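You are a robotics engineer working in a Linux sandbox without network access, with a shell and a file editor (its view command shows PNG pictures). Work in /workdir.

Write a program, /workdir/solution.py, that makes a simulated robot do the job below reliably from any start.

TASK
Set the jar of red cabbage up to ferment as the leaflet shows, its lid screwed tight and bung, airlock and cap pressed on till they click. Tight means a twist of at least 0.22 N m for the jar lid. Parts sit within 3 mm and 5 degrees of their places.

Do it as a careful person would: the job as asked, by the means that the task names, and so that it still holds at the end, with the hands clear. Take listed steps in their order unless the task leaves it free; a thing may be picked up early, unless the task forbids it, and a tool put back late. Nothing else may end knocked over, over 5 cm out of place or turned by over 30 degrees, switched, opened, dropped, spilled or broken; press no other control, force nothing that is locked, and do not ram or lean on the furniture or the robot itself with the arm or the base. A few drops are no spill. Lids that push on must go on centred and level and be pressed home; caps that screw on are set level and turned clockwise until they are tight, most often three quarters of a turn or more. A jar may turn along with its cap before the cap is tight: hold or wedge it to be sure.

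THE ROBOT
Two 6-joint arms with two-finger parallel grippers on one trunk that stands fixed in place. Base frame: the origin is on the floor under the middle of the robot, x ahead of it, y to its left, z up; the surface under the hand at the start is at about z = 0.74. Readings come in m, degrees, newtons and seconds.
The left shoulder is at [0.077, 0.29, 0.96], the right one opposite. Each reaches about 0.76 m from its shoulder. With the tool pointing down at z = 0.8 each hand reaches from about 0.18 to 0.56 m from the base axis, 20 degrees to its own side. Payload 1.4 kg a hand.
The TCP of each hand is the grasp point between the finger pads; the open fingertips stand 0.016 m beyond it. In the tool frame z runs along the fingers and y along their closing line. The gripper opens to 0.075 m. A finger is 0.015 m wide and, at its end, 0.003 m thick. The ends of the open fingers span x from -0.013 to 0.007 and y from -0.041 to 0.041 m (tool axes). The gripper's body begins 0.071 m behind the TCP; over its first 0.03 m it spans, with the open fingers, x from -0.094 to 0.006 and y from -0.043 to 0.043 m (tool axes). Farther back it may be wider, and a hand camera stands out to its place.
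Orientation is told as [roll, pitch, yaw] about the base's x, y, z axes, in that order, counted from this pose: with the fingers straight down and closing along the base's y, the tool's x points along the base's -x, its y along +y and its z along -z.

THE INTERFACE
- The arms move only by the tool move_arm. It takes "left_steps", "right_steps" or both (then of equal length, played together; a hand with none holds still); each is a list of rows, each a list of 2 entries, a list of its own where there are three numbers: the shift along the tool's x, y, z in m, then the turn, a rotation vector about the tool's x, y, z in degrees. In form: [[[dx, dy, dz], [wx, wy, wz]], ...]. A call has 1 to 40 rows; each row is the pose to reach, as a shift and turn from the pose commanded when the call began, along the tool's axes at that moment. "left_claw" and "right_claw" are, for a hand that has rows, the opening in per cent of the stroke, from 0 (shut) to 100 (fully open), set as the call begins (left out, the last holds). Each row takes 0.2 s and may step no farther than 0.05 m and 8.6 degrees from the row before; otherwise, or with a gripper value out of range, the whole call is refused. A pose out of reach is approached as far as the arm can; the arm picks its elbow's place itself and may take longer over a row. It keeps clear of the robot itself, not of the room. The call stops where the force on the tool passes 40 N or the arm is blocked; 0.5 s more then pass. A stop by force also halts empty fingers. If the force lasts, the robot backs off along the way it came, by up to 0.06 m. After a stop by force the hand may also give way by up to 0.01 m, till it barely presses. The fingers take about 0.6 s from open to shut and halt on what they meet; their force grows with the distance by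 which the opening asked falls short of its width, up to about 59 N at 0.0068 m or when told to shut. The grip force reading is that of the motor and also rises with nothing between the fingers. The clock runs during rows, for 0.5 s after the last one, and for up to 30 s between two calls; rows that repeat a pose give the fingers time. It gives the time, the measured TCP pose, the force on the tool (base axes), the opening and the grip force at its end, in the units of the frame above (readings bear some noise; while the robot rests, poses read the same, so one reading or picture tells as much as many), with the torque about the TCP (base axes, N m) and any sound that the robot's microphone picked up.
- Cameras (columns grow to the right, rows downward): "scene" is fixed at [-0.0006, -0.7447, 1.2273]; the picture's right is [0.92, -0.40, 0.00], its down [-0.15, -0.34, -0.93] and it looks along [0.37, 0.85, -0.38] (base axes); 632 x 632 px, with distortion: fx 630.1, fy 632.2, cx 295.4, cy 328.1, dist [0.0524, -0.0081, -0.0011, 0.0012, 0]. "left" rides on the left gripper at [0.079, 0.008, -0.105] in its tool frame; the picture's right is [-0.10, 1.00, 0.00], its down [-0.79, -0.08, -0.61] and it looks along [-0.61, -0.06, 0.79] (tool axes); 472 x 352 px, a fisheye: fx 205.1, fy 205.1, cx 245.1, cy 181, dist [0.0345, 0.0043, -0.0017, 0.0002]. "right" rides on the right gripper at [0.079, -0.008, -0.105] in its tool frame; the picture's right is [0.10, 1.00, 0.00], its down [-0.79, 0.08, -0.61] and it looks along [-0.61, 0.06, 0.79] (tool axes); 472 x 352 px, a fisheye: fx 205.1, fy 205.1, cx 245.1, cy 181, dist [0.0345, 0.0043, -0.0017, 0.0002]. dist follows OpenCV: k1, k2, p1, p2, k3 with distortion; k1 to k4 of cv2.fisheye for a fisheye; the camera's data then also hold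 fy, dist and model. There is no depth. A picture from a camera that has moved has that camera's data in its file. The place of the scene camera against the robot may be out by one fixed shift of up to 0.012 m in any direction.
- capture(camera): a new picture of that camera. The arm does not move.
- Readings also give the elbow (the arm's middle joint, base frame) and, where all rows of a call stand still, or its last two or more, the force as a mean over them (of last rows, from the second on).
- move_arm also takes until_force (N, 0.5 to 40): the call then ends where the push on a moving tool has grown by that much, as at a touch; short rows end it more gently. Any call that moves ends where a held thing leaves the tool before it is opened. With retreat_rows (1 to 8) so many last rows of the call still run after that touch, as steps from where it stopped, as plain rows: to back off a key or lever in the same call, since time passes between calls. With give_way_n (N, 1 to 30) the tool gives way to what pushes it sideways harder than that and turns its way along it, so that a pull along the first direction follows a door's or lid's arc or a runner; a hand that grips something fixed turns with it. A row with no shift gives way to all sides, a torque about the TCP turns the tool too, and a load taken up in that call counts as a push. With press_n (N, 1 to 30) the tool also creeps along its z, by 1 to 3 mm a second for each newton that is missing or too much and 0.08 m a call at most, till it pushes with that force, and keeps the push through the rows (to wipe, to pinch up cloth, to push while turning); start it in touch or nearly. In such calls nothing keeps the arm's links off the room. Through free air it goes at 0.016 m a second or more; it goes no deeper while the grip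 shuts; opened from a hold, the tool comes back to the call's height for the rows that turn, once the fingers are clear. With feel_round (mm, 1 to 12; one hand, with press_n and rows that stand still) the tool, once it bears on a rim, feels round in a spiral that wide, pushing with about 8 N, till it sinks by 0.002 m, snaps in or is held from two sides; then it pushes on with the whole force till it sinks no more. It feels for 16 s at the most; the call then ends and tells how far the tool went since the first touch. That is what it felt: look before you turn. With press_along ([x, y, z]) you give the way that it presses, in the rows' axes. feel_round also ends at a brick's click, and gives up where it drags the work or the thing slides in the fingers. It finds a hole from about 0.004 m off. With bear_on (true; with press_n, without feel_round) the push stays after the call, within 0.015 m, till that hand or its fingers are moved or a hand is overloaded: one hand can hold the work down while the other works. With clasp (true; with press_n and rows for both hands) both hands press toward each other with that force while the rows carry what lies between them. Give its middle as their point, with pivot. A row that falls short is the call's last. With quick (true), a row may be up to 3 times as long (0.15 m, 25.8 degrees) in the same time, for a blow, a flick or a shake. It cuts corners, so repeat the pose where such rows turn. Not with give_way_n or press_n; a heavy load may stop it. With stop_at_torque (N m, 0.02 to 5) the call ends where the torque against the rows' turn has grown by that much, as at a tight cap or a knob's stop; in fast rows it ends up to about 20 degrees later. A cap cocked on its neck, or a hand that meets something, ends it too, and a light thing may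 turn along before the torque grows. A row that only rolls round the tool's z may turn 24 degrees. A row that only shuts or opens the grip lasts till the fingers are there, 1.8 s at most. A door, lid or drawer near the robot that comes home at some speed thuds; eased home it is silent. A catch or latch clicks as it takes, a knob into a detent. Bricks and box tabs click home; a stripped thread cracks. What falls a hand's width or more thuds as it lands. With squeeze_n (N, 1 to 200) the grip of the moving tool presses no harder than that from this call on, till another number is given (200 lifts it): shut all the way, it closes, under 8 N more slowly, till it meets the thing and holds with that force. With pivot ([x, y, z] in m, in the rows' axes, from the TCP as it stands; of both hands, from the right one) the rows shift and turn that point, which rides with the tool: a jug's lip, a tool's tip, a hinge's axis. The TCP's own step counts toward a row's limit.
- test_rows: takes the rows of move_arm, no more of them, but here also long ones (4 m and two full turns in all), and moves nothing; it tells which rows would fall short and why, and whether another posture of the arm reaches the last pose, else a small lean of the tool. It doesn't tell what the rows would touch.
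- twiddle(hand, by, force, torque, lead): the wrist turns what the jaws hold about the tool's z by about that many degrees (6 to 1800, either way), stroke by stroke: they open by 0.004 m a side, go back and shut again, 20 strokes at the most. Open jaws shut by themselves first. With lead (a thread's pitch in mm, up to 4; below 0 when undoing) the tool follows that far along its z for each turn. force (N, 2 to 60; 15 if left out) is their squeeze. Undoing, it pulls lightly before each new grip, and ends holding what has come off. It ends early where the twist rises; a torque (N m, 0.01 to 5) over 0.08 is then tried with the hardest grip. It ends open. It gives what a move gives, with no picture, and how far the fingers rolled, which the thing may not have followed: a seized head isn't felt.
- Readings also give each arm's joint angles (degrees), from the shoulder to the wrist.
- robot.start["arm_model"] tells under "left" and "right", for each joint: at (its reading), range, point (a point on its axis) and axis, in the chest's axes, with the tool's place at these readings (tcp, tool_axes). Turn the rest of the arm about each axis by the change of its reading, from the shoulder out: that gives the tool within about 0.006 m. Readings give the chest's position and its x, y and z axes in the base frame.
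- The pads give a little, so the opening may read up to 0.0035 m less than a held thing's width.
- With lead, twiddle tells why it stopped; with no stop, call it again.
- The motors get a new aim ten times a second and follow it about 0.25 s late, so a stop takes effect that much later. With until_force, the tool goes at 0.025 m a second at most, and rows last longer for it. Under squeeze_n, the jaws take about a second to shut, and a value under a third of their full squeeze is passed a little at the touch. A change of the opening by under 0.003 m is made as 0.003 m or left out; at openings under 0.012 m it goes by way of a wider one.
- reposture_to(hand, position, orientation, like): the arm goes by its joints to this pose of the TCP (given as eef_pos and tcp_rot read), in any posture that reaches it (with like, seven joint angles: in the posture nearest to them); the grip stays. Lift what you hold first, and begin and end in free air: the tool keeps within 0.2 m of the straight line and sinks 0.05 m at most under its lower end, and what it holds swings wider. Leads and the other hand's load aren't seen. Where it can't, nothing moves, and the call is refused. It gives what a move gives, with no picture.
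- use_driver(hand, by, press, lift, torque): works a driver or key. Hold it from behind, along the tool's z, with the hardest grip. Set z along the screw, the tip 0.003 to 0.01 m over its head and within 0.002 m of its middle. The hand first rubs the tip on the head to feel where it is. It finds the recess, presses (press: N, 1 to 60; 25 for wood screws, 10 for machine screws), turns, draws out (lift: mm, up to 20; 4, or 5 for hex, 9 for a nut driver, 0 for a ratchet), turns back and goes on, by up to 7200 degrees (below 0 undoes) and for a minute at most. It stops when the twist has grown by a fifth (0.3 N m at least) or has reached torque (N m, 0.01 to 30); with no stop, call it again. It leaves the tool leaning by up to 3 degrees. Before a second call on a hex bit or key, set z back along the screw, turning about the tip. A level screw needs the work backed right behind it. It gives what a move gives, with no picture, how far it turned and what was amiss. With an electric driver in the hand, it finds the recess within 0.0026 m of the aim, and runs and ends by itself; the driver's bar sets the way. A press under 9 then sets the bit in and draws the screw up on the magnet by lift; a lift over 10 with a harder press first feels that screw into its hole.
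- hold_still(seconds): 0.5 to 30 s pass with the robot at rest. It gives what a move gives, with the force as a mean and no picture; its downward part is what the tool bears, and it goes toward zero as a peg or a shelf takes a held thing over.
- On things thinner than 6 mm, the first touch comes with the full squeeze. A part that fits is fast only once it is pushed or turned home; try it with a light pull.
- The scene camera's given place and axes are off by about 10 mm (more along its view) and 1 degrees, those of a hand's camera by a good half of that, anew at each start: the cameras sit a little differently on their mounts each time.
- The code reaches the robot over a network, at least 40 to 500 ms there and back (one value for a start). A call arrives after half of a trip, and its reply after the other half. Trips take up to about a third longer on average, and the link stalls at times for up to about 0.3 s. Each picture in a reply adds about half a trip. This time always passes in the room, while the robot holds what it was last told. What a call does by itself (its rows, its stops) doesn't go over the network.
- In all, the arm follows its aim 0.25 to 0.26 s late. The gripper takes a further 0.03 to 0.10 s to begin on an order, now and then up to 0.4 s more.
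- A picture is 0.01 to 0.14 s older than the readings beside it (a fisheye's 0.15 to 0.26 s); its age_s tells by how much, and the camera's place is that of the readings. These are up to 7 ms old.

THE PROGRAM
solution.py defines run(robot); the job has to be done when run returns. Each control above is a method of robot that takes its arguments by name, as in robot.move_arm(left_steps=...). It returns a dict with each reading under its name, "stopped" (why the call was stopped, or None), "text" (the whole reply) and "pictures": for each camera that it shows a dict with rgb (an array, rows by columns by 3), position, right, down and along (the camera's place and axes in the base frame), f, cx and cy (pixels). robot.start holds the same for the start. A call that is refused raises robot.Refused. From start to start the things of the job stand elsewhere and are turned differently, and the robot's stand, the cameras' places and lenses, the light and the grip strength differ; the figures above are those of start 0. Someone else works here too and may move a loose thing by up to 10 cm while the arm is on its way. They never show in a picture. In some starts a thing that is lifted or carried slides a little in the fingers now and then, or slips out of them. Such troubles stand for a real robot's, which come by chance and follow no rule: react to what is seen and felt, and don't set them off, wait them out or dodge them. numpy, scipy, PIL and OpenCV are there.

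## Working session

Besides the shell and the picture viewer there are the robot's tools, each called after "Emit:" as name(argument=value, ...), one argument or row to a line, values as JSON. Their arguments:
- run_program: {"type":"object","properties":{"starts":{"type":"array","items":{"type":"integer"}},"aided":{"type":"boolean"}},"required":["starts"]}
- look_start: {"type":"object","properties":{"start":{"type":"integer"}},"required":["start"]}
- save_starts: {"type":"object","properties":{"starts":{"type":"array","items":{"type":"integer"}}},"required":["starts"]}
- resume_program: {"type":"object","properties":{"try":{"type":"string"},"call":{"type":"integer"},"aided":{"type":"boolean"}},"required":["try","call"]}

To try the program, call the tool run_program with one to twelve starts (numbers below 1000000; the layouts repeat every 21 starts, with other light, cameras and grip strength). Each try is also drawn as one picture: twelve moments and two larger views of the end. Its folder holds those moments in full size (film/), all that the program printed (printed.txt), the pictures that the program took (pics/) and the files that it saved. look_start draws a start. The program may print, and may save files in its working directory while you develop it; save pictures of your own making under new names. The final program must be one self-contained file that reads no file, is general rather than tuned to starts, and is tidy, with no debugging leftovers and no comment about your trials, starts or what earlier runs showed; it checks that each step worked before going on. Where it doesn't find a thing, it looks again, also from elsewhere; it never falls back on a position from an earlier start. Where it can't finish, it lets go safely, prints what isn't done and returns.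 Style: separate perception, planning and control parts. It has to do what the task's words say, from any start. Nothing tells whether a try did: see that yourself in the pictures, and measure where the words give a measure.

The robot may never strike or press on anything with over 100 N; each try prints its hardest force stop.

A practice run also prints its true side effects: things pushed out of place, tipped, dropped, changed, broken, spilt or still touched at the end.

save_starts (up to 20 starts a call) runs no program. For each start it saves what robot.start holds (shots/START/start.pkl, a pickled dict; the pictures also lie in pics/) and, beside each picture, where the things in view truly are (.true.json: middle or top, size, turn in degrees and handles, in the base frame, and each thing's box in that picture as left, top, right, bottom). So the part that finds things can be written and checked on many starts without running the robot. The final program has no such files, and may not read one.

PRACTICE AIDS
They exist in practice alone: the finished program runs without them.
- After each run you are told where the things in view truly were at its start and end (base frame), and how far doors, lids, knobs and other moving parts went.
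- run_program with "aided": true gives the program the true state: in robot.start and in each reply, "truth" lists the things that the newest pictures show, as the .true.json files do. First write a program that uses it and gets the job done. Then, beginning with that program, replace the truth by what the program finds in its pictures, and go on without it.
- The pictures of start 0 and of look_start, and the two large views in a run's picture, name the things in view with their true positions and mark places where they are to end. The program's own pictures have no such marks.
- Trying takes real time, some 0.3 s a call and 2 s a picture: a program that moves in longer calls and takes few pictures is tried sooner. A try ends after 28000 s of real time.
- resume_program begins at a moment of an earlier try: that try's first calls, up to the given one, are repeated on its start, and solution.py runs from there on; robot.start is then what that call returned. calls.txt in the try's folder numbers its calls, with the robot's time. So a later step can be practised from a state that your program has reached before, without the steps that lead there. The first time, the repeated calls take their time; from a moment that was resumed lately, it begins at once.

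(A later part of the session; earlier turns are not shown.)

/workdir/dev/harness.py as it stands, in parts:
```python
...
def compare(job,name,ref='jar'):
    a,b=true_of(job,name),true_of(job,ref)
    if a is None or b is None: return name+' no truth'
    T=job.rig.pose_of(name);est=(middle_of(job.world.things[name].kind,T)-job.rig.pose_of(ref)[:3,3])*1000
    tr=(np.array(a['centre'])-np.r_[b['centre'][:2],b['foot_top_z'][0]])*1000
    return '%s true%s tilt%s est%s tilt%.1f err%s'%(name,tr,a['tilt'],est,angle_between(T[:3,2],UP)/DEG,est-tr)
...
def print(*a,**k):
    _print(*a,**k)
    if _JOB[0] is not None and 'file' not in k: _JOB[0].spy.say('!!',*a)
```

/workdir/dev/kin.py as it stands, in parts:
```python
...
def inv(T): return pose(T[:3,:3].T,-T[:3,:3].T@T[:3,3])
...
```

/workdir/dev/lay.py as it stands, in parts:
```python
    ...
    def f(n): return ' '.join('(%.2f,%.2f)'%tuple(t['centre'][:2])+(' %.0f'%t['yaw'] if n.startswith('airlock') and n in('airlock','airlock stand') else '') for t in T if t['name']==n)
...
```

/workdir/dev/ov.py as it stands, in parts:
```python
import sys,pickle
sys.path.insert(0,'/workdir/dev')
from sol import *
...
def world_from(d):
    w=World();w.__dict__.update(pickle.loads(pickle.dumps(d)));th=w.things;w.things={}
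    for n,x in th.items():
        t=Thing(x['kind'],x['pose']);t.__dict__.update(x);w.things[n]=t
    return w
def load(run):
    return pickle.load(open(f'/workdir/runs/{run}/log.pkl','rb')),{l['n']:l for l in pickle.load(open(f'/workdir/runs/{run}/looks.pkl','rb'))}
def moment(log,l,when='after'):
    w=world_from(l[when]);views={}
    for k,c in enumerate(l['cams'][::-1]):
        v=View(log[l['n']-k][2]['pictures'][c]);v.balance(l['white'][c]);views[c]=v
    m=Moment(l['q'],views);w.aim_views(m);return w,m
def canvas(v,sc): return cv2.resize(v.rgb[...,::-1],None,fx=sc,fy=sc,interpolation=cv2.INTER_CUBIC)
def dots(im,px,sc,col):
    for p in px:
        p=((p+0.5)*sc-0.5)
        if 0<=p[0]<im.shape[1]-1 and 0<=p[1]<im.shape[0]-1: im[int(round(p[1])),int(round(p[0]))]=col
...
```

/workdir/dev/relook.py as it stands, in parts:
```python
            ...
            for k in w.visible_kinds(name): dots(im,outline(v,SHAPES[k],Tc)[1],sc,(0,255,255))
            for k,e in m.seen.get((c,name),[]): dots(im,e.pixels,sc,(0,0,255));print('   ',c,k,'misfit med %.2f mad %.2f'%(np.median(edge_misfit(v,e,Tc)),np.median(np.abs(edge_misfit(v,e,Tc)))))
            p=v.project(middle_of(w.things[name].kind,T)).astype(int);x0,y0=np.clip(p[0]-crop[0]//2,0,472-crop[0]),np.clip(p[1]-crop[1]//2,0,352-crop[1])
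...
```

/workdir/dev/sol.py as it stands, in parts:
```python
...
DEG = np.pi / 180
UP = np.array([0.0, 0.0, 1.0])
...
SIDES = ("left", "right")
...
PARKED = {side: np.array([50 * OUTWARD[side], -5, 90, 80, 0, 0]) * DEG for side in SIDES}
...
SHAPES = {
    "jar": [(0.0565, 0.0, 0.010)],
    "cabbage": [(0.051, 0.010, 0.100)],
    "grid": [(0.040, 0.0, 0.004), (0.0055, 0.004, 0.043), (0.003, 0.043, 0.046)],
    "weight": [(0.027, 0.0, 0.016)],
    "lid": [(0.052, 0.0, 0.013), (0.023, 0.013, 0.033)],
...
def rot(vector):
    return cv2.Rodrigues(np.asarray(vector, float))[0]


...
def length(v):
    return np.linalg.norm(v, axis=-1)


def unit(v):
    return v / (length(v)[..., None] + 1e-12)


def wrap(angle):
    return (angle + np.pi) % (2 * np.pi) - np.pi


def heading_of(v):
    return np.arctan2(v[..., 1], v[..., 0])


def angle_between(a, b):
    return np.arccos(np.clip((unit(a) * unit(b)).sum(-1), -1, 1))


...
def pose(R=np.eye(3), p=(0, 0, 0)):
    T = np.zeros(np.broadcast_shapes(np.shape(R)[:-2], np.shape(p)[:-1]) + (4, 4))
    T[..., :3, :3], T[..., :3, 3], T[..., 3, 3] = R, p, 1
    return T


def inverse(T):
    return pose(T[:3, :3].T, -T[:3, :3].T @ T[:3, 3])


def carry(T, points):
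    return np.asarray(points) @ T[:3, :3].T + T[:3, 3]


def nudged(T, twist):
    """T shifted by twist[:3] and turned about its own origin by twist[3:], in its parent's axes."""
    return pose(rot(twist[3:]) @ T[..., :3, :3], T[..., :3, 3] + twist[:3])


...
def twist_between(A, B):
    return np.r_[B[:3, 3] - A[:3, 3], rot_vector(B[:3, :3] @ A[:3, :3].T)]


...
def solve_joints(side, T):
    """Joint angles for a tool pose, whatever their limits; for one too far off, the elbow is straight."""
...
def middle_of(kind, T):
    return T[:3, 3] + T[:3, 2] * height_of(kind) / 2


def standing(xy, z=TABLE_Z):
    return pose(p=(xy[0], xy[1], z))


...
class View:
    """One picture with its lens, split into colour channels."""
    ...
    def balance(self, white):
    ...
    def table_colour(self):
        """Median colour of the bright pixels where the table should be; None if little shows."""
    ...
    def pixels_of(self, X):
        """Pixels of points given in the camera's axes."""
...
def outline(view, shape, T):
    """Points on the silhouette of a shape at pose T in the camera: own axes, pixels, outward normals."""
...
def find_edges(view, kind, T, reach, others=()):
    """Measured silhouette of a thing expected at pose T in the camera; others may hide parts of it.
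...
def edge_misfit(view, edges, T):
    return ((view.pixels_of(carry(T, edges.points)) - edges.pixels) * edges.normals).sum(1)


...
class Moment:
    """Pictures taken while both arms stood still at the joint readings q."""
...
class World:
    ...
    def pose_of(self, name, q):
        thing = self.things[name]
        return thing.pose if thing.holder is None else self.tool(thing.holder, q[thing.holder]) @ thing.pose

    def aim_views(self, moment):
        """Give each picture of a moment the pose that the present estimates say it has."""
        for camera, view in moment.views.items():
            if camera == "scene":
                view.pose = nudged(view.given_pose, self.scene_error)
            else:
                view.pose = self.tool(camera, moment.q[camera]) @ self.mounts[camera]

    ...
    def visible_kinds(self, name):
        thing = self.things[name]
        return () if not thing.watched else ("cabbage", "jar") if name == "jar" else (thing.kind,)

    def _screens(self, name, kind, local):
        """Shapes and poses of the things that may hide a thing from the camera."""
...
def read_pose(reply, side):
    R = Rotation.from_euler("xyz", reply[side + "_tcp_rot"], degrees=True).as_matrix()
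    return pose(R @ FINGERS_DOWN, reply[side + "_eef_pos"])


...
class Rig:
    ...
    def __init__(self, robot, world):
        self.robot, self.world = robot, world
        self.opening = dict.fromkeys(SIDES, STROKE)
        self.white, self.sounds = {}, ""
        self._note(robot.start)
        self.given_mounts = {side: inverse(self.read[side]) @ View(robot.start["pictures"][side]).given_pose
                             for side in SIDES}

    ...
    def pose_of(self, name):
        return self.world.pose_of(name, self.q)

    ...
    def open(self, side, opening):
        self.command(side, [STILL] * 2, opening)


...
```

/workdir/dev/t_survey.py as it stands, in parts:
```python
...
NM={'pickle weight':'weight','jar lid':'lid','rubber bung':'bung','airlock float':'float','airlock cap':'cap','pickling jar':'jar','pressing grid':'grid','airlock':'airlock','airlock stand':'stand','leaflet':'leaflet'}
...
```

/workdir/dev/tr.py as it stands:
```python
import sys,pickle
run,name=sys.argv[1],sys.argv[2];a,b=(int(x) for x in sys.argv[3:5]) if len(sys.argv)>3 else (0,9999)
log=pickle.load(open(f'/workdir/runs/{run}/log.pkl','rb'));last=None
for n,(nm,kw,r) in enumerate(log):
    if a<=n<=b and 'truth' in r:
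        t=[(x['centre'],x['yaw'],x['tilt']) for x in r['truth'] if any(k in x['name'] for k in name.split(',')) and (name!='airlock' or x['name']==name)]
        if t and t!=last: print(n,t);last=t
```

```bash
cd /workdir && grep -n "=====\|!!" runs/020_start3/trace.txt | cut -c1-220; tail -62 runs/020_start3/trace.txt | cut -c1-200
```

```text
26:===== grid
77:===== grid true[ -2.   0. 123.] tilt0 est[ -0.2  -0.5 123.3] tilt0.5 err[ 1.8 -0.5  0.3]
79:===== weight 1
118:===== weight 1 true[ -1.  -1. 112.] tilt0 est[ -0.2  -0.5 111. ] tilt0.0 err[ 0.8  0.5 -1. ]
120:===== weight 2
156:===== weight 2 true[ -2.   0. 128.] tilt0 est[  0.   -0.5 126.6] tilt0.3 err[ 2.  -0.5 -1.4]
158:===== lid
365:===== lid true[  0.   0. 155.] tilt0 est[  0.1  -0.  154.6] tilt0.2 err[ 0.1 -0.  -0.4]
367:===== bung
422:===== bung true[  0.   0. 172.] tilt0 est[ -0.1   0.1 171.6] tilt0.0 err[-0.1  0.1 -0.4]
424:===== airlock
519:!! airlock: the right arm was stopped: stopped in row 3 (right hand): the arm was blocked; the commanded pose is now the measured one
#353 capture right
   seen l.cab:36/116 l.jar:40/83 l.lid:115/146 l.bung:25/36 l.float:25/28 l.cap:28/32 l.airlock:80/92 r.lid:100/184 r.bung:51/89 r.airlock:77/210
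   held airlock true[ -1.   0. 224.] tilt1 est[ -0.   -0.8 225. ] tilt0.4 err[ 1.  -0.8  1. ] inhand [ 0.7 -0.2  7.4] sd [0.2 0.1 0.4]
#354 t510 move r n3 d[-5.9 -0.2  0.8]  -> p[626.   66.1 967.2] F[ 1.3  1.1 -1.2] M[0.0, 0.01, 0.01] w32.7 g25  
#355 t511 move r n3 d[-4.4  0.5  0.2]  -> p[625.1  66.5 969.8] F[ 0.4  0.1 -0.8] M[0.03, 0.04, -0.01] w32.7 g25  
#356 capture left
#357 capture right
   seen l.cab:42/116 l.jar:41/83 l.lid:116/146 l.bung:29/35 l.float:25/28 l.cap:29/32 l.airlock:82/97 r.lid:94/184 r.bung:54/91 r.airlock:90/222
   held airlock true[ -2.  -1. 227.] tilt1 est[ -0.8  -1.3 228.7] tilt0.2 err[ 1.2 -0.3  1.7] inhand [ 0.7 -0.2  7.3] sd [0.5 0.2 0.7]
#358 t513 move r n3 d[-1.7  0.1  1.7]  -> p[625.9  67.1 972.7] F[-0.5 -0.2 -0.9] M[0.01, 0.01, 0.04] w32.7 g25  
#359 capture left
#360 capture right
   seen l.cab:39/116 l.jar:40/83 l.lid:115/146 l.bung:30/36 l.float:25/28 l.cap:29/32 l.airlock:88/97 r.lid:78/194 r.bung:50/94 r.airlock:95/228
   held airlock true[ -1.   0. 230.] tilt1 est[  0.5  -0.6 231.7] tilt0.2 err[ 1.5 -0.6  1.7] inhand [ 0.6 -0.2  7.4] sd [0.3 0.2 0.5]
#361 t516 move r n7 d[12.4  0.6 -1.4]  -> p[626.7  68.4 966. ] F[-2.7 -2.3  2. ] M[-0.07, 0.1, -0.01] w32.7 g25  
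#362 capture left
#363 capture right
   seen l.cab:42/116 l.jar:42/83 l.lid:119/146 l.bung:26/36 l.float:24/28 l.cap:28/32 l.airlock:83/94 r.lid:99/182 r.bung:59/89 r.airlock:65/209
   held airlock true[  0.   1. 225.] tilt1 est[  1.4   0.1 226.1] tilt1.3 err[ 1.4 -0.9  1.1] inhand [ 0.7 -0.2  7.4] sd [0.3 0.2 0.5]
#364 t517 move r n3 d[-5.9 -0.2  0.9]  -> p[626.8  67.8 966.4] F[ 0.4  0.3 -1.3] M[0.01, 0.0, -0.02] w32.7 g24  
#365 t518 move r n3 d[-5.   0.9 -0.9]  -> p[625.3  68.7 971. ] F[ 1.8  0.9 -0.9] M[-0.01, -0.03, -0.02] w32.7 g25  
#366 t519 move r n3 d[-0.3 -0.6 -0.7]  -> p[625.3  67.6 970.2] F[ 1.3  0.8 -0.7] M[-0.01, 0.0, 0.0] w32.7 g24  
#367 capture left
#368 capture right
   seen l.cab:49/116 l.jar:40/83 l.lid:119/146 l.bung:28/35 l.float:25/28 l.cap:30/32 l.airlock:84/98 r.lid:80/178 r.bung:60/91 r.airlock:95/224
   held airlock true[ -1.   0. 228.] tilt1 est[ -0.1  -0.8 228.8] tilt0.8 err[ 0.9 -0.8  0.8] inhand [ 1.  -0.1  7.1] sd [0.5 0.2 0.7]
#369 t521 move r n3 d[-1.6  0.2  0.9]  -> p[625.4  67.6 971.5] F[-0.2  0.1 -1. ] M[-0.01, -0.01, -0.02] w32.7 g25  
#370 t522 move r n3 d[-1.3  0.9  0. ]  -> p[624.7  68.7 974.1] F[0.6 0.1 0.1] M[0.0, 0.0, 0.01] w32.7 g25  
#371 capture left
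#372 capture right
   seen l.cab:52/116 l.jar:40/83 l.lid:121/146 l.bung:29/36 l.float:26/28 l.cap:30/32 l.airlock:82/98 r.lid:76/189 r.bung:68/94 r.airlock:94/238
   held airlock true[ -1.   0. 232.] tilt1 est[ -0.2  -0.9 233.2] tilt0.4 err[ 0.8 -0.9  1.2] inhand [ 1.1 -0.1  7. ] sd [0.4 0.2 0.5]
#373 t525 move r n7 d[13.9  0.5 -1. ]  -> p[625.5  68.5 962.1] F[-0.4 -0.7  0.3] M[0.03, 0.03, -0.02] w32.7 g25  
#374 capture left
#375 capture right
   seen l.cab:58/116 l.jar:42/83 l.lid:118/146 l.bung:25/35 l.float:24/28 l.cap:30/32 l.airlock:70/86 r.lid:93/177 r.bung:62/86 r.airlock:64/193
   held airlock true[ -1.   0. 221.] tilt1 est[  0.2  -0.4 221.3] tilt0.6 err[ 1.2 -0.4  0.3] inhand [ 1.1 -0.1  7. ] sd [0.3 0.2 0.5]
#376 t526 move r n3 d[0. 0. 0.] {'squeeze_n': 40, 'right_claw': 0.0} -> p[625.6  68.3 961.9] F[-0.8 -0.1  0.2] M[0.01, 0.0, 0.0] w32.7 g40  
#377 t527 move r n3 d[ 2.9  0.1 -0.6]  -> p[625.6  68.8 959.9] F[-0.2 -0.2  0.6] M[0.01, -0.05, -0.02] w32.7 g40  
#378 t529 move r n3 d[ 2.9  0.1 -0.5]  -> p[625.   68.9 958.2] F[1.4 0.7 0.7] M[0.03, -0.04, 0.0] w32.7 g40  
#379 t530 move r n3 d[ 2.9  0.1 -0.3]  -> p[625.5  68.9 956.3] F[-0.8 -0.7  0.7] M[0.02, 0.0, -0.03] w32.7 g40  
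#380 t531 move r n3 d[ 2.9  0.1 -0.5]  -> p[625.3  68.6 955.5] F[1.  0.6 1.2] M[0.04, -0.05, 0.0] w32.7 g40  
#381 t532 move r n3 d[ 2.9  0.1 -0.6]  -> p[625.1  68.9 955.4] F[2.5 1.  0.4] M[0.05, -0.11, 0.02] w32.7 g40  
#382 t533 move r n3 d[ 3.  -0.   0.1]  -> p[625.3  69.3 950.6] F[-0.3 -0.3  0.9] M[0.04, -0.08, 0.0] w32.7 g40  
#383 t534 move r n3 d[ 3.   0.1 -0.2]  -> p[625.5  69.4 948. ] F[1.6 0.7 1.2] M[0.04, -0.1, 0.01] w32.7 g40  
#384 t536 move r n3 d[ 2.9  0.1 -0.2]  -> p[625.7  69.4 946.9] F[-2.1 -1.9  2.6] M[-0.04, 0.03, -0.01] w32.7 g39  
#385 t537 move r n3 d[ 2.9  0.1 -0.7]  -> p[625.6  69.3 947.1] F[-0.6 -0.2  2. ] M[-0.01, 0.07, 0.06] w32.7 g40  
#386 t538 move r n3 d[ 7.6  0.2 -1.8]  -> p[625.4  69.1 946.4] F[0.9 0.3 3.2] M[0.02, 0.01, 0.02] w32.7 g40  
#387 t539 move r n3 d[ 7.6  0.2 -1.9]  -> p[624.9  69.  946. ] F[4.2 2.3 3.3] M[0.17, -0.15, 0.0] w32.7 g40  
#388 t540 move r n3 d[ 7.7  0.1 -0.3]  -> p[626.1  69.3 944.8] F[-4.3 -2.8  6.9] M[-0.08, 0.21, 0.0] w32.7 g40  
#389 t541 move r n3 d[ 7.6  0.1 -3. ]  -> p[625.8  68.9 944.8] F[1.1 0.8 5.6] M[0.06, -0.08, 0.02] w32.7 g40  
#390 t542 move r n3 d[ 7.7  0.2 -1.5]  -> p[625.5  69.2 943.1] F[-0.8 -0.4  7.6] M[0.03, 0.0, -0.02] w32.7 g40  
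#391 t544 move r n3 d[ 7.7  0.2 -1.9]  -> p[624.7  68.2 942.1] F[6.2 3.5 7.4] M[0.18, -0.23, 0.0] w32.7 g40  
#392 t545 move r n3 d[7.6 0.1 1. ]  -> p[626.6  69.5 940.6] F[-6.9 -4.5 11.3] M[-0.08, 0.18, 0.02] w32.7 g40  
#393 t546 move r n3 d[ 7.8  0.1 -4.5]  -> p[625.   68.4 940.8] F[3.7 2.6 9.8] M[0.15, -0.29, -0.02] w32.7 g40  
#394 t547 move r n3 d[ 7.6  0.2 -0. ]  -> p[626.   68.1 939.4] F[-1.7 -1.1 12.4] M[0.05, -0.04, 0.0] w32.7 g40  
#395 t548 move r n3 d[ 7.7  0.2 -2.2]  -> p[625.8  68.4 939.1] F[ 0.4 -0.2 12.7] M[0.11, -0.12, 0.0] w32.7 g40  
#396 t550 move r n3 d[ 7.7  0.2 -1.5]  -> p[625.1  68.5 937.5] F[ 0.6  0.1 13.7] M[0.09, -0.14, -0.02] w32.7 g40  
#397 t551 move r n3 d[ 7.7  0.2 -1.3]  -> p[624.9  67.9 935.7] F[ 0.2 -0.1 14.6] M[0.1, -0.11, 0.05] w32.7 g40  
#398 t552 move r n3 d[ 7.7  0.2 -1.2]  -> p[626.1  67.6 950.2] F[ 3.1  1.8 15.4] M[0.14, -0.24, 0.01] w32.7 g40 STOP stopped in row 3 (right hand): the arm was blocked; the commanded pose is now the m
!! airlock: the right arm was stopped: stopped in row 3 (right hand): the arm was blocked; the commanded pose is now the measured one
#399 t554 move r n7 d[-49.1  -1.2   6.4]  -> p[623.   67.8 956.1] F[ 2.8  1.8 -6.5] M[0.11, -0.15, 0.04] w32.3 g39  {'stops so far': 1}
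```

```bash
cd /workdir && python3 dev/relook.py 020_start1 jar 3 236,250 35
```

```text
35 {'rcabbage': (123, 50), 'rjar': (0, 0), 'lcabbage': (137, 49), 'ljar': (60, 7)} est [ 0. -0.  5.] tilt 0.1 true (array([ 0.,  0., 75.]), 0)
    right cabbage misfit med -0.28 mad 0.32
    left cabbage misfit med -0.22 mad 0.36
```

View /workdir/pics/m.png

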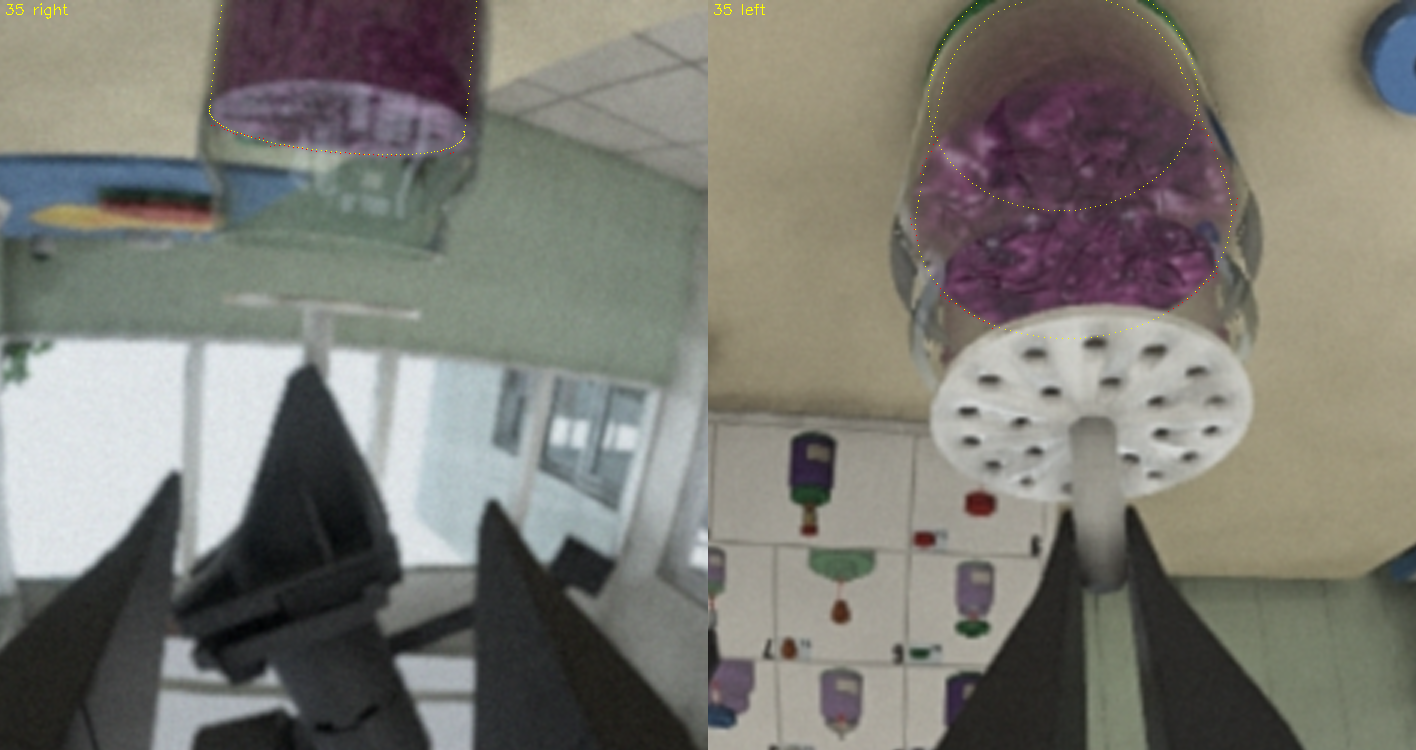

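```bash
cd /workdir && cat dev/t_survey.py | head -20; cat > dev/feat.py <<'EOF'
# residuals of each kind's outline by feature class, with things at their true places and the camera fitted to the others
import sys,pickle,glob,collections
sys.path.insert(0,'/workdir/dev')
from ov import *
from t_survey import NM
from scipy.optimize import least_squares
def true_poses(truth,w,q):
    P={}
    for n,t in w.things.items():
        if t.holder or n in('stand','airlock') or not t.watched: continue
        m=middle_of(t.kind,t.pose);c=[x for x in truth if NM.get(x['name'])==t.kind]
        if not c: continue
        x=min(c,key=lambda x:np.linalg.norm(np.array(x['centre'])-m))
        if x['foot_top_z'][0]<0.7405 and x['tilt']==0 and np.linalg.norm(np.array(x['centre'][:2])-m[:2])<0.03: P[n]=standing(x['centre'])
    return P
rows=[]
for run in sys.argv[1:]:
    log,looks=load(run)
    for n,l in looks.items():
        w,m=moment(log,l)
        for k,c in enumerate(l['cams'][::-1]):
            v=m.views[c];P=true_poses(log[n-k][2]['truth'],w,m.q)
            if 'jar' not in P: continue
            local={nm:inverse(v.pose)@w.pose_of(nm,m.q) for nm in w.things}
            E={}
            for nm in P:
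                for kind in w.visible_kinds(nm):
                    e,cnt=find_edges(v,kind,local[nm],3,w._screens(nm,kind,local))
                    if e is not None: E[nm,kind]=e
            ref=[k for k in E if k[0] not in('jar',)]
            if len(ref)<3: continue
            pts=np.array([P[k[0]][:2,3] for k in ref]+[P['jar'][:2,3]])
            def res(x): 
                C=inverse(nudged(v.pose,x));return np.r_[np.concatenate([edge_misfit(v,E[k],C@P[k[0]])/np.sqrt(len(E[k].points))*5 for k in ref]),x/np.repeat([.01,.02],3)*0.3]
            r=least_squares(res,np.zeros(6),loss='soft_l1',f_scale=0.5);C=nudged(v.pose,r.x)
            for kind in('jar','cabbage'):
                if ('jar',kind) not in E: continue
                e=E['jar',kind];T=inverse(C)@P['jar'];mis=edge_misfit(v,e,T);eye=inverse(T)[:3,3]
                d=length(carry(T,e.points));mm=mis*d/v.focal[0]*1000
                for p,x in zip(e.points,mm):
                    lo,hi=SHAPES[kind][0][1:];cl='top' if p[2]>hi-1e-6 else 'bot' if p[2]<lo+1e-6 else 'side'
                    ang=abs(wrap(heading_of(p)-heading_of(eye)))/DEG
                    el=np.arctan2(eye[2]-p[2],length(eye[:2]))/DEG
                    rows.append((kind,cl,int(ang//45)*45 if cl!='side' else 90,int(el//15)*15,x,n))
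G=collections.defaultdict(list)
for r in rows: G[r[:4]].append(r[4])
for k in sorted(G):
    if len(G[k])>40: print(k,len(G[k]),'med %.2f mad %.2f'%(np.median(G[k]),np.median(np.abs(G[k]-np.median(G[k])))))
EOF
python3 dev/feat.py 020_start1 020_start2 020_start3 020_start4
```

```text
import sys,pickle,time
sys.path.insert(0,'/workdir/dev')
from sol import *
from lay import truth
import kin
np.set_printoptions(precision=1,suppress=True,linewidth=190)
NM={'pickle weight':'weight','jar lid':'lid','rubber bung':'bung','airlock float':'float','airlock cap':'cap','pickling jar':'jar','pressing grid':'grid','airlock':'airlock','airlock stand':'stand','leaflet':'leaflet'}
def report(w,tr):
    A=[];B=[];N=[]
    for n,t in w.things.items():
        m=middle_of(t.kind,t.pose);c=[x for x in tr if NM[x['name']]==t.kind]
        if not c: continue
        c=min(c,key=lambda x:np.linalg.norm(np.array(x['centre'])[:2]-m[:2]));A.append(m[:2]);B.append(c['centre'][:2]);N.append(n)
        if n=='airlock': ay=(np.degrees(np.arctan2(t.pose[1,2],t.pose[0,2])),c['yaw'])
    A=np.array(A);B=np.array(B);k=np.array([n not in('stand','airlock') for n in N]);a=A[k].mean(0);b=B[k].mean(0);H=(A[k]-a).T@(B[k]-b);th=np.arctan2(H[0,1]-H[1,0],H[0,0]+H[1,1])
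    E=((A-a)@rot_z(th)[:2,:2].T+b-B)*1000
    print(' gauge',(a-b)*1000,'%.2f'%np.degrees(th),' '.join(f'{n}{e}' for n,e in zip(N,E)),'ayaw %.0f'%((ay[0]-ay[1])%360))
if __name__=='__main__':
  for st in (0,9,15):
    s,log=pickle.load(open(f'runs/005_start{st}/log.pkl','rb'));t0=time.time()
('cabbage', 'bot', 0, 0) 160 med 6.22 mad 0.52
('cabbage', 'bot', 45, 0) 100 med 5.31 mad 0.70
('cabbage', 'side', 90, -15) 87 med -5.08 mad 2.78
('cabbage', 'side', 90, 0) 370 med -1.94 mad 2.07
('cabbage', 'side', 90, 45) 62 med 1.55 mad 1.21
('cabbage', 'top', 0, -15) 234 med -1.62 mad 1.35
('cabbage', 'top', 45, -15) 87 med -0.23 mad 1.45
('cabbage', 'top', 45, 45) 55 med -0.57 mad 0.50
('cabbage', 'top', 90, 0) 114 med 1.71 mad 1.52
('cabbage', 'top', 90, 45) 102 med -1.77 mad 0.27
('cabbage', 'top', 135, 0) 96 med 0.08 mad 1.06
('jar', 'bot', 0, 0) 190 med 1.46 mad 0.39
('jar', 'bot', 0, 15) 236 med 1.74 mad 0.58
('jar', 'bot', 0, 30) 42 med 1.60 mad 0.73
('jar', 'bot', 45, 0) 222 med 1.93 mad 1.09
('jar', 'bot', 45, 15) 220 med 1.64 mad 0.97
('jar', 'side', 90, 0) 72 med -0.91 mad 0.98
('jar', 'side', 90, 15) 41 med -0.44 mad 1.11
('jar', 'top', 45, 0) 100 med -1.45 mad 1.23
('jar', 'top', 90, 0) 84 med -0.92 mad 2.90
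```

```bash
cd /workdir && grep -n "seen" runs/020_start2/trace.txt | grep -E "[lr]\.jar:[5-9][0-9]/" | cut -c1-160 | head -8; grep -B2 -E "[lr]\.jar:[5-9][0-9]/" runs/020_start2/trace.txt | grep capture | head -40 | tr '\n' ' '
```

```text
29:   seen l.cab:73/162 l.jar:70/83 l.grid:171/182 l.w1:44/44 l.w2:104/104 l.lid:109/109 l.airlock:128/138
32:   seen l.cab:83/158 l.jar:82/86 l.grid:165/196 l.w1:39/41 l.w2:97/97 l.lid:102/106 l.airlock:129/143
37:   seen l.cab:88/163 l.jar:68/85 l.grid:138/173 l.w1:42/42 l.w2:67/67 l.lid:103/103 l.airlock:108/112
68:   seen l.cab:64/189 l.jar:80/100 l.grid:14/121 l.w1:155/174 l.bung:80/86 l.float:39/58 l.cap:42/65
71:   seen l.cab:56/184 l.jar:72/101 l.grid:14/104 l.w1:157/176 l.bung:82/90 l.float:30/36 l.cap:49/68
76:   seen l.cab:67/210 l.jar:83/102 l.grid:16/117 l.w1:134/141 l.bung:80/87 l.float:44/48 l.cap:44/66
82:   seen l.cab:46/134 l.jar:0/25 l.grid:131/175 l.w1:116/135 l.float:26/26 l.cap:9/16 r.cab:53/158 r.jar:50/89 r.grid:92/135 r.w1:62/70 r.w2:36/39 r.lid:70/74
88:   seen l.cab:44/154 l.jar:1/35 l.grid:83/149 l.w1:89/132 l.float:23/23 r.cab:47/158 r.jar:52/89 r.grid:65/119 r.w1:67/67 r.w2:36/39 r.lid:70/74 r.airlock:41
#25 capture left #27 capture left #31 capture left #50 capture left #52 capture left #56 capture left #59 capture left #60 capture right #63 capture left #64 capture right #68 capture left #69 capture right #71 capture left #72 capture right #76 capture left #77 capture right #80 capture left #82 capture left #87 capture left #90 capture left #91 capture right #95 capture left #96 capture right #98 capture left #99 capture right #103 capture left #104 capture right #120 capture left #121 capture right #123 capture left #124 capture right 
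```

```bash
cd /workdir && cat > dev/zoom.py <<'EOF'
import sys
sys.path.insert(0,'/workdir/dev')
from ov import *
# zoom.py run name height scale w,h n:cam ...   (raw picture above, model + edges below)
run,name,hgt,sc,crop=sys.argv[1],sys.argv[2],float(sys.argv[3]),int(sys.argv[4]),list(map(int,sys.argv[5].split(',')));log,looks=load(run);ims=[]
for a in sys.argv[6:]:
    n,c=a.split(':');c={'l':'left','r':'right'}[c];w,m=moment(log,looks[int(n)]);v=m.views[c]
    local={nm:inverse(v.pose)@w.pose_of(nm,m.q) for nm in w.things};T=local[name];im=canvas(v,sc);raw=im.copy()
    for k in w.visible_kinds(name):
        dots(im,outline(v,SHAPES[k],T)[1],sc,(0,255,255));e,_=find_edges(v,k,T,3,w._screens(name,k,local))
        if e is not None: dots(im,e.pixels,sc,(0,0,255));dots(im,e.pixels+1/sc,sc,(0,0,255))
    p=v.pixels_of(carry(T,UP*hgt)).astype(int);x0,y0=np.clip(p[0]-crop[0]//2,0,472-crop[0]),np.clip(p[1]-crop[1]//2,0,352-crop[1])
    s=np.s_[y0*sc:(y0+crop[1])*sc,x0*sc:(x0+crop[0])*sc];ims.append(np.vstack([raw[s],im[s]]) if crop[1]*sc<500 else im[s])
cv2.imwrite('/workdir/pics/m.png',np.hstack(ims))
EOF
python3 dev/zoom.py 020_start2 jar 0.06 4 130,170 25:l 60:r 50:l
```

```text
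(no output)
```

View /workdir/pics/m.png

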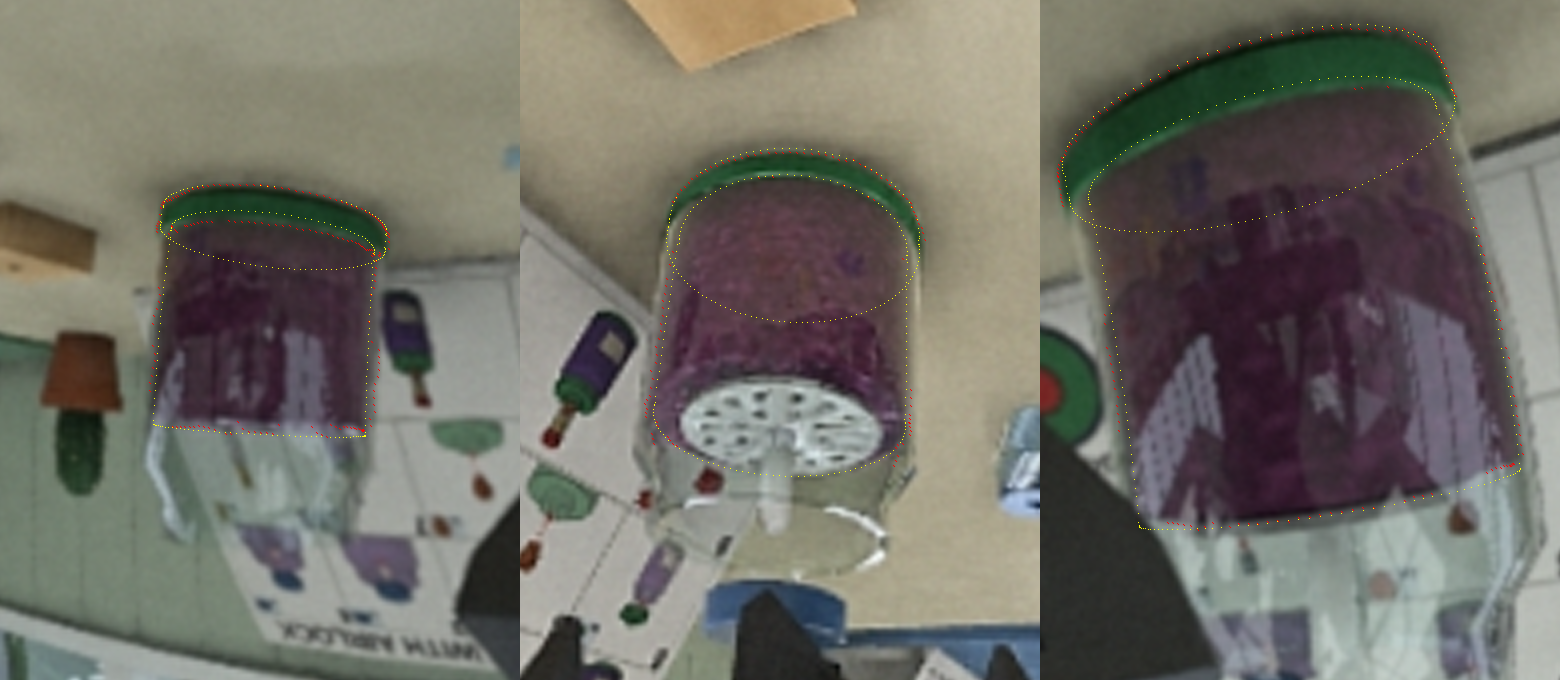

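```bash
cd /workdir && cat > dev/shape.py <<'EOF'
# linear bundle adjustment of rim radius / height per kind, things at true places
import sys,pickle,glob,collections,os
sys.path.insert(0,'/workdir/dev')
from ov import *
from t_survey import NM
def true_poses(truth,w):
    P={}
    for n,t in w.things.items():
        if t.holder or n in('stand','airlock') or not t.watched: continue
        m=middle_of(t.kind,t.pose);c=[x for x in truth if NM.get(x['name'])==t.kind]
        if not c: continue
        x=min(c,key=lambda x:np.linalg.norm(np.array(x['centre'])-m))
        if x['foot_top_z'][0]<0.7405 and x['tilt']==0 and np.linalg.norm(np.array(x['centre'][:2])-m[:2])<0.03: P[n]=standing(x['centre'])
    return P
def pictures(run):
    log,looks=load(run);f=f'/workdir/runs/{run}/state_survey.pkl'
    if os.path.exists(f):
        st=pickle.load(open(f,'rb'));w=world_from(st['world']);gm=st['rig']['given_mounts']
        for n in range(1,min(looks)):
            if log[n][0]!='capture': continue
            (c,p),=log[n][2]['pictures'].items();v=View(p);wh=v.table_colour();v.balance(wh if wh is not None else st['rig']['white'][c])
            q={s:PARKED[s] for s in SIDES};q[c]=solve_joints(c,v.given_pose@inverse(gm[c]));m=Moment(q,{c:v});w.play={s:np.zeros(6) for s in SIDES};w.aim_views(m)
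            yield w,m,v,log[n][2]['truth']
    for n,l in looks.items():
        w,m=moment(log,l)
        for k,c in enumerate(l['cams'][::-1]): yield w,m,m.views[c],log[n-k][2]['truth']
def collect(run):
    out=[]
    for w,m,v,truth in pictures(run):
        P=true_poses(truth,w)
        if len(P)<4: continue
        local={nm:inverse(v.pose)@w.pose_of(nm,m.q) for nm in w.things};E={}
        for nm in P:
            for kind in w.visible_kinds(nm):
                e,cnt=find_edges(v,kind,local[nm],3,w._screens(nm,kind,local))
                if e is not None: E[nm,kind]=e
        if len({k[0] for k in E})<4: continue
        C=v.pose
        for it in range(6):
            H=np.diag(np.repeat([.02,.05],3)**-2.0);g=np.zeros(6);rows=[]
            for (nm,kind),e in E.items():
                T=inverse(C)@P[nm];X=carry(T,e.points);mis=edge_misfit(v,e,T)
                G=((v.pixels_of(X[None]+1e-6*np.eye(3)[:,None])-v.pixels_of(X))*e.normals).sum(2).T/1e-6
                J=-np.c_[G,np.cross(X,G)];tol=8 if it<2 else 2 if it<4 else 0.8;wt=1/(1+(mis/tol)**2)**2*min(1,60/len(mis))*(0.2 if kind=='cabbage' else 1)
                H+=J.T*wt@J;g+=J.T*wt@mis;Gl=G@T[:3,:3]
                rows.append((nm,kind,e.points,mis,J,Gl,wt,inverse(T)[:3,3],tuple(P[nm][:2,3].round(3))))
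            if it<5: C=C@nudged(np.eye(4),-np.linalg.solve(H,g))
        out.append((run,rows))
    return out
def cls(kind,p,eye):
    for i,(r,lo,hi) in enumerate(SHAPES[kind]):
        if abs(length(p[:2])-r)<1e-5 and lo-1e-6<=p[2]<=hi+1e-6: return (kind,i,'top' if p[2]>hi-1e-6 else 'bot' if p[2]<lo+1e-6 else 'side')
    return (kind,9,'%.4f %.4f'%(length(p[:2]),p[2]))
if __name__=='__main__':
    D=[x for run in sys.argv[1:] for x in collect(run)];print(len(D),'pictures')
    idx={};pri=[]
    def var(k,sd):
        if k not in idx: idx[k]=len(idx);pri.append(sd)
        return idx[k]
    blocks=[];cnt=collections.Counter()
    for run,rows in D:
        R=[]
        for nm,kind,pts,mis,J,Gl,wt,eye,place in rows:
            for i,p in enumerate(pts):
                c=cls(kind,p,eye);cnt[c]+=1
                R.append((mis[i],wt[i],J[i],[(var(c+('r',),2e-3),Gl[i]@np.r_[unit(p[:2]),0]),(var(c+('z',),2e-3 if c[2]!='side' and c[:3]!=('weight',0,'top') else 1e-6),Gl[i,2]),(var(('px',kind),0.3),1),(var(('x',run,place),3e-4),Gl[i,0]),(var(('y',run,place),3e-4),Gl[i,1])]))
        blocks.append(R)
    N=len(idx);x=np.zeros(N)
    for it in range(3):
        H=np.diag(np.array(pri)**-2.0);g=np.zeros(N)
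        for R in blocks:
            A=np.zeros((len(R),N));Jc=np.array([r[2] for r in R]);mis=np.array([r[0] for r in R]);wt=np.array([r[1] for r in R])
            for i,r in enumerate(R):
                for j,val in r[3]: A[i,j]+=val
            if it:
                res=mis+A@x;res=res-Jc@np.linalg.solve(Jc.T*wt@Jc+np.eye(6),Jc.T*wt@res);wt=wt*(1+(mis/0.8)**2)**2/(1+(res/0.6)**2)**2
            wt=wt*0.5;K=np.linalg.solve(Jc.T*wt@Jc+np.diag(np.repeat([.02,.05],3)**-2.0),Jc.T*wt);Ar=A-Jc@(K@A)
            H+=Ar.T*wt@A;g+=Ar.T*wt@mis
        x=-np.linalg.solve(H,g)
    sd=np.sqrt(np.diag(np.linalg.inv(H)))
    for c in sorted(cnt):
        if cnt[c]>150: print(c,cnt[c],'dr %.2f(%.2f) dz %.2f(%.2f) px %.2f'%(x[idx[c+('r',)]]*1e3,sd[idx[c+('r',)]]*1e3,x[idx[c+('z',)]]*1e3,sd[idx[c+('z',)]]*1e3,x[idx['px',c[0]]]))
EOF
time python3 dev/shape.py 020_start1 020_start2 020_start3 020_start4
```

```text
60 pictures
('bung', 0, 'bot') 315 dr -0.75(0.42) dz 0.36(0.37) px 0.14
('bung', 1, 'bot') 370 dr 0.06(0.35) dz 0.37(0.36) px 0.14
('bung', 1, 'side') 238 dr 0.02(0.26) dz 0.00(0.00) px 0.14
('bung', 1, 'top') 571 dr -0.27(0.35) dz -0.26(0.32) px 0.14
('cabbage', 0, 'bot') 613 dr -0.88(0.99) dz 1.75(1.33) px 0.00
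('cabbage', 0, 'side') 1059 dr 1.13(0.45) dz -0.00(0.00) px 0.00
('cabbage', 0, 'top') 1775 dr 0.62(0.49) dz 0.29(0.46) px 0.00
('cap', 0, 'bot') 817 dr -0.36(0.27) dz 0.31(0.37) px -0.05
('cap', 0, 'side') 206 dr -0.30(0.30) dz 0.00(0.00) px -0.05
('cap', 0, 'top') 920 dr -0.22(0.27) dz -0.16(0.39) px -0.05
('float', 0, 'bot') 487 dr -0.14(0.35) dz 0.42(0.37) px 0.14
('float', 0, 'side') 595 dr -0.06(0.28) dz -0.00(0.00) px 0.14
('float', 0, 'top') 447 dr 0.12(0.40) dz -1.51(0.47) px 0.14
('grid', 0, 'bot') 1340 dr -0.16(0.20) dz 4.46(0.37) px 0.07
('grid', 0, 'top') 1584 dr -0.08(0.19) dz 0.50(0.27) px 0.07
('grid', 1, 'top') 156 dr -0.08(0.53) dz 1.24(0.76) px 0.07
('jar', 0, 'bot') 1623 dr -0.56(0.32) dz 1.81(0.27) px 0.18
('jar', 0, 'top') 211 dr 0.78(0.33) dz 1.10(0.57) px 0.18
('lid', 0, 'bot') 1511 dr -0.37(0.31) dz 0.16(0.28) px 0.11
('lid', 0, 'side') 151 dr -0.34(0.40) dz -0.00(0.00) px 0.11
('lid', 0, 'top') 1554 dr -0.30(0.30) dz 1.40(0.35) px 0.11
('lid', 1, 'top') 327 dr -0.54(0.63) dz 0.01(0.38) px 0.11
('weight', 0, 'bot') 2297 dr -0.81(0.17) dz 0.73(0.18) px 0.07
('weight', 0, 'side') 567 dr -0.46(0.17) dz 0.00(0.00) px 0.07
('weight', 0, 'top') 2823 dr -0.61(0.15) dz -0.00(0.00) px 0.07
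real	0m10.187s
user	0m10.430s
sys	0m0.179s
```

```bash
cd /workdir && cat > dev/lead.py <<'EOF'
import sys,pickle
sys.path.insert(0,'/workdir/dev')
from sol import *
np.set_printoptions(precision=1,suppress=True,linewidth=190)
for run in sys.argv[1:]:
    log=pickle.load(open(f'/workdir/runs/{run}/log.pkl','rb'));C={};prev=log[0][2]
    for n,(nm,kw,r) in enumerate(log):
        if nm!='move_arm': continue
        s='left' if 'left_steps' in kw else 'right'
        if kw.get('squeeze_n')==40 or s not in C: C[s]=read_pose(r,s)
        else:
            row=kw[s+'_steps'][-1];C[s]=C[s]@pose(rot(np.array(row[1])*DEG),row[0])
        if r.get('heard') or r['stopped']:
            R=read_pose(prev,s);print(run,n,s,r.get('heard'),str(r['stopped'])[-70:],'lead',twist_between(R,C[s])[:3]*1000,(solve_joints(s,C[s])-solve_joints(s,R))/DEG,'F before',prev.get(s+'_mean force'),'tilt %.0f'%(angle_between(R[:3,2],-UP)/DEG))
        prev=r
EOF
python3 dev/lead.py 020_start2 020_start3 020_start4; grep -n "=====\|!!" runs/020_start[24]/trace.txt | grep "true\|!!" | cut -c1-200; grep -B8 -A3 '!!' runs/020_start4/trace.txt | cut -c1-200; python3 dev/tr.py 020_start4 weight 50 110
```

```text
020_start2 308 left snap None lead [-53.7  31.9 -45.2] [ 0.2  1.8  1.1 14.3 -0.2 -0. ] F before [2.95, -1.46, 15.36] tilt 41
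020_start2 364 left snap None lead [-32.8  20.3 -87.6] [ 0.2  1.1  1.2 17.9 -0.1 -0.1] F before [0.86, -1.38, 15.37] tilt 85
020_start2 455 left snap None lead [-44.5  26.1 -52.3] [ 0.1  0.6  2.7 11.9  0.1 -0.1] F before [1.66, -0.96, 11.82] tilt 53
020_start3 323 left snap None lead [-70.1  30.3 -55.6] [ 0.   2.3  0.4 18.5  0.4 -0.3] F before [4.55, -1.8, 20.7] tilt 45
020_start3 398 right None hand): the arm was blocked; the commanded pose is now the measured one lead [-23.  -16.4 -97.5] [-0.2  1.5  1.5 17.3  0.6 -0. ] F before [0.19, -0.14, 14.64] tilt 94
020_start4 362 right snap None lead [-70.4 -40.3 -60.9] [-0.   1.9  1.8 18.4  0.1 -0.3] F before [4.52, 2.42, 18.59] tilt 45
020_start4 449 right snap None lead [-22.8 -12.9 -96.1] [ 0.1  1.   1.1 19.  -0.3  0. ] F before [-3.45, -1.42, 16.28] tilt 96
020_start4 519 right snap None lead [-40.7 -21.6 -49.8] [ 0.   1.3  0.6 13.   0.2 -0.2] F before [2.77, 1.66, 10.97] tilt 55
runs/020_start2/trace.txt:62:===== grid true[ -2.   0. 123.] tilt0 est[ -0.6   0.7 123.9] tilt0.7 err[1.4 0.7 0.9]
runs/020_start2/trace.txt:108:===== weight 1 true[ -1.   0. 112.] tilt0 est[ -0.8  -0.2 111.4] tilt0.1 err[ 0.2 -0.2 -0.6]
runs/020_start2/trace.txt:149:===== weight 2 true[ -2.   0. 128.] tilt0 est[  0.2   0.6 127. ] tilt0.3 err[ 2.2  0.6 -1. ]
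runs/020_start2/trace.txt:332:===== lid true[  0.   0. 155.] tilt0 est[ -0.1  -0.1 154.5] tilt0.4 err[-0.1 -0.1 -0.5]
runs/020_start2/trace.txt:399:===== bung true[  0.   0. 172.] tilt0 est[  0.4  -0.  171.6] tilt0.1 err[ 0.4 -0.  -0.4]
runs/020_start2/trace.txt:473:===== airlock true[  0.   0. 205.] tilt0 est[  0.5   0.3 205.5] tilt0.2 err[0.5 0.3 0.5]
runs/020_start2/trace.txt:532:===== float true[ -2.   2. 216.] tilt0 est[  0.6   0.4 216.1] tilt0.0 err[ 2.6 -1.6  0.1]
runs/020_start2/trace.txt:600:===== cap true[  0.   0. 240.] tilt0 est[  1.2   0.6 240.4] tilt0.2 err[1.2 0.6 0.4]
runs/020_start4/trace.txt:76:===== grid true[  0.  -1. 123.] tilt0 est[  0.8  -0.4 123.9] tilt0.7 err[0.8 0.6 0.9]
runs/020_start4/trace.txt:116:===== weight 1 true[  0.  -1. 112.] tilt0 est[  0.9  -1.3 111.3] tilt0.1 err[ 0.9 -0.3 -0.7]
runs/020_start4/trace.txt:123:!! weight 2: the weight 2 isn't where it was
runs/020_start4/trace.txt:182:===== weight 2 true[ -1.   1. 128.] tilt0 est[  0.9  -0.5 127.6] tilt0.2 err[ 1.9 -1.5 -0.4]
runs/020_start4/trace.txt:395:===== lid true[  0.   0. 155.] tilt0 est[  0.    0.  154.5] tilt0.2 err[ 0.   0.  -0.5]
runs/020_start4/trace.txt:462:===== bung true[  0.   0. 172.] tilt0 est[  0.2  -0.2 171.6] tilt0.1 err[ 0.2 -0.2 -0.4]
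runs/020_start4/trace.txt:583:===== airlock true[  0.   0. 205.] tilt0 est[  0.5  -0.6 205.1] tilt0.3 err[ 0.5 -0.6  0.1]
runs/020_start4/trace.txt:623:===== float true[ -1.   1. 216.] tilt0 est[  0.4  -0.6 216. ] tilt0.0 err[ 1.4 -1.6 -0. ]
runs/020_start4/trace.txt:683:===== cap true[  0.   0. 240.] tilt0 est[  0.9  -0.7 240.2] tilt0.2 err[ 0.9 -0.7  0.2]
   seen l.cab:61/89 l.grid:7/161 l.w1:91/98 l.bung:68/70 l.float:47/49 l.airlock:46/47 r.cab:31/150 r.jar:61/98 r.grid:72/144 r.w1:33/57 r.w2:43/51 r.lid:91/95
===== weight 1 true[  0.  -1. 112.] tilt0 est[  0.9  -1.3 111.3] tilt0.1 err[ 0.9 -0.3 -0.7]
== checkpoint weight1 83
===== weight 2
#84 t149 move r n22 d[  93.9  182.2 -478.1]  -> p[ 224.7 -497.2 1056. ] F[ 0.8 -1.1  0.9] M[-0.03, 0.01, 0.03] w75.1 g0  
#85 t153 move l n17 d[214.4 227.6 -79.1] {'left_claw': 93.33} -> p[528.4 290.5 799.5] F[ 1.4  0.1 -1. ] M[0.0, -0.01, -0.01] w69.9 g0  
#86 capture left
   seen l.cab:52/104 l.jar:49/57 l.grid:3/31 l.w1:20/22 l.w2:0/176 l.lid:30/31
!! weight 2: the weight 2 isn't where it was
#87 t156 move l n7 d[-34.5  -2.1 -35.3]  -> p[526.6 290.6 847.3] F[ 0.5  0.2 -0.8] M[-0.03, -0.01, -0.03] w69.9 g0  
#88 t160 move l n19 d[  88.   -58.9 -343.3] {'left_claw': 100.0} -> p[ 242.   172.8 1030.7] F[-0.2 -0.4 -0.4] M[0.02, 0.0, 0.01] w75.1 g0  
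#89 capture left
50 [([0.406, -0.041, 0.748], -121.0, 0), ([0.53, 0.291, 0.748], -138.0, 0)]
66 [([0.405, -0.04, 0.781], -121.0, 1), ([0.53, 0.291, 0.748], -138.0, 0)]
68 [([0.595, 0.007, 0.92], -102.0, 0), ([0.53, 0.291, 0.748], -138.0, 0)]
69 [([0.595, 0.006, 0.92], -102.0, 0), ([0.53, 0.291, 0.748], -138.0, 0)]
72 [([0.595, 0.006, 0.895], -102.0, 5), ([0.53, 0.291, 0.748], -138.0, 0)]
73 [([0.596, 0.005, 0.899], -102.0, 6), ([0.53, 0.291, 0.748], -138.0, 0)]
76 [([0.597, 0.005, 0.888], -102.0, 6), ([0.53, 0.291, 0.748], -138.0, 0)]
79 [([0.596, 0.005, 0.877], -102.0, 6), ([0.53, 0.291, 0.748], -138.0, 0)]
80 [([0.597, 0.004, 0.852], -102.0, 0), ([0.53, 0.291, 0.748], -138.0, 0)]
85 [([0.597, 0.004, 0.852], -102.0, 0), ([0.517, 0.341, 0.748], -137.0, 0)]
```

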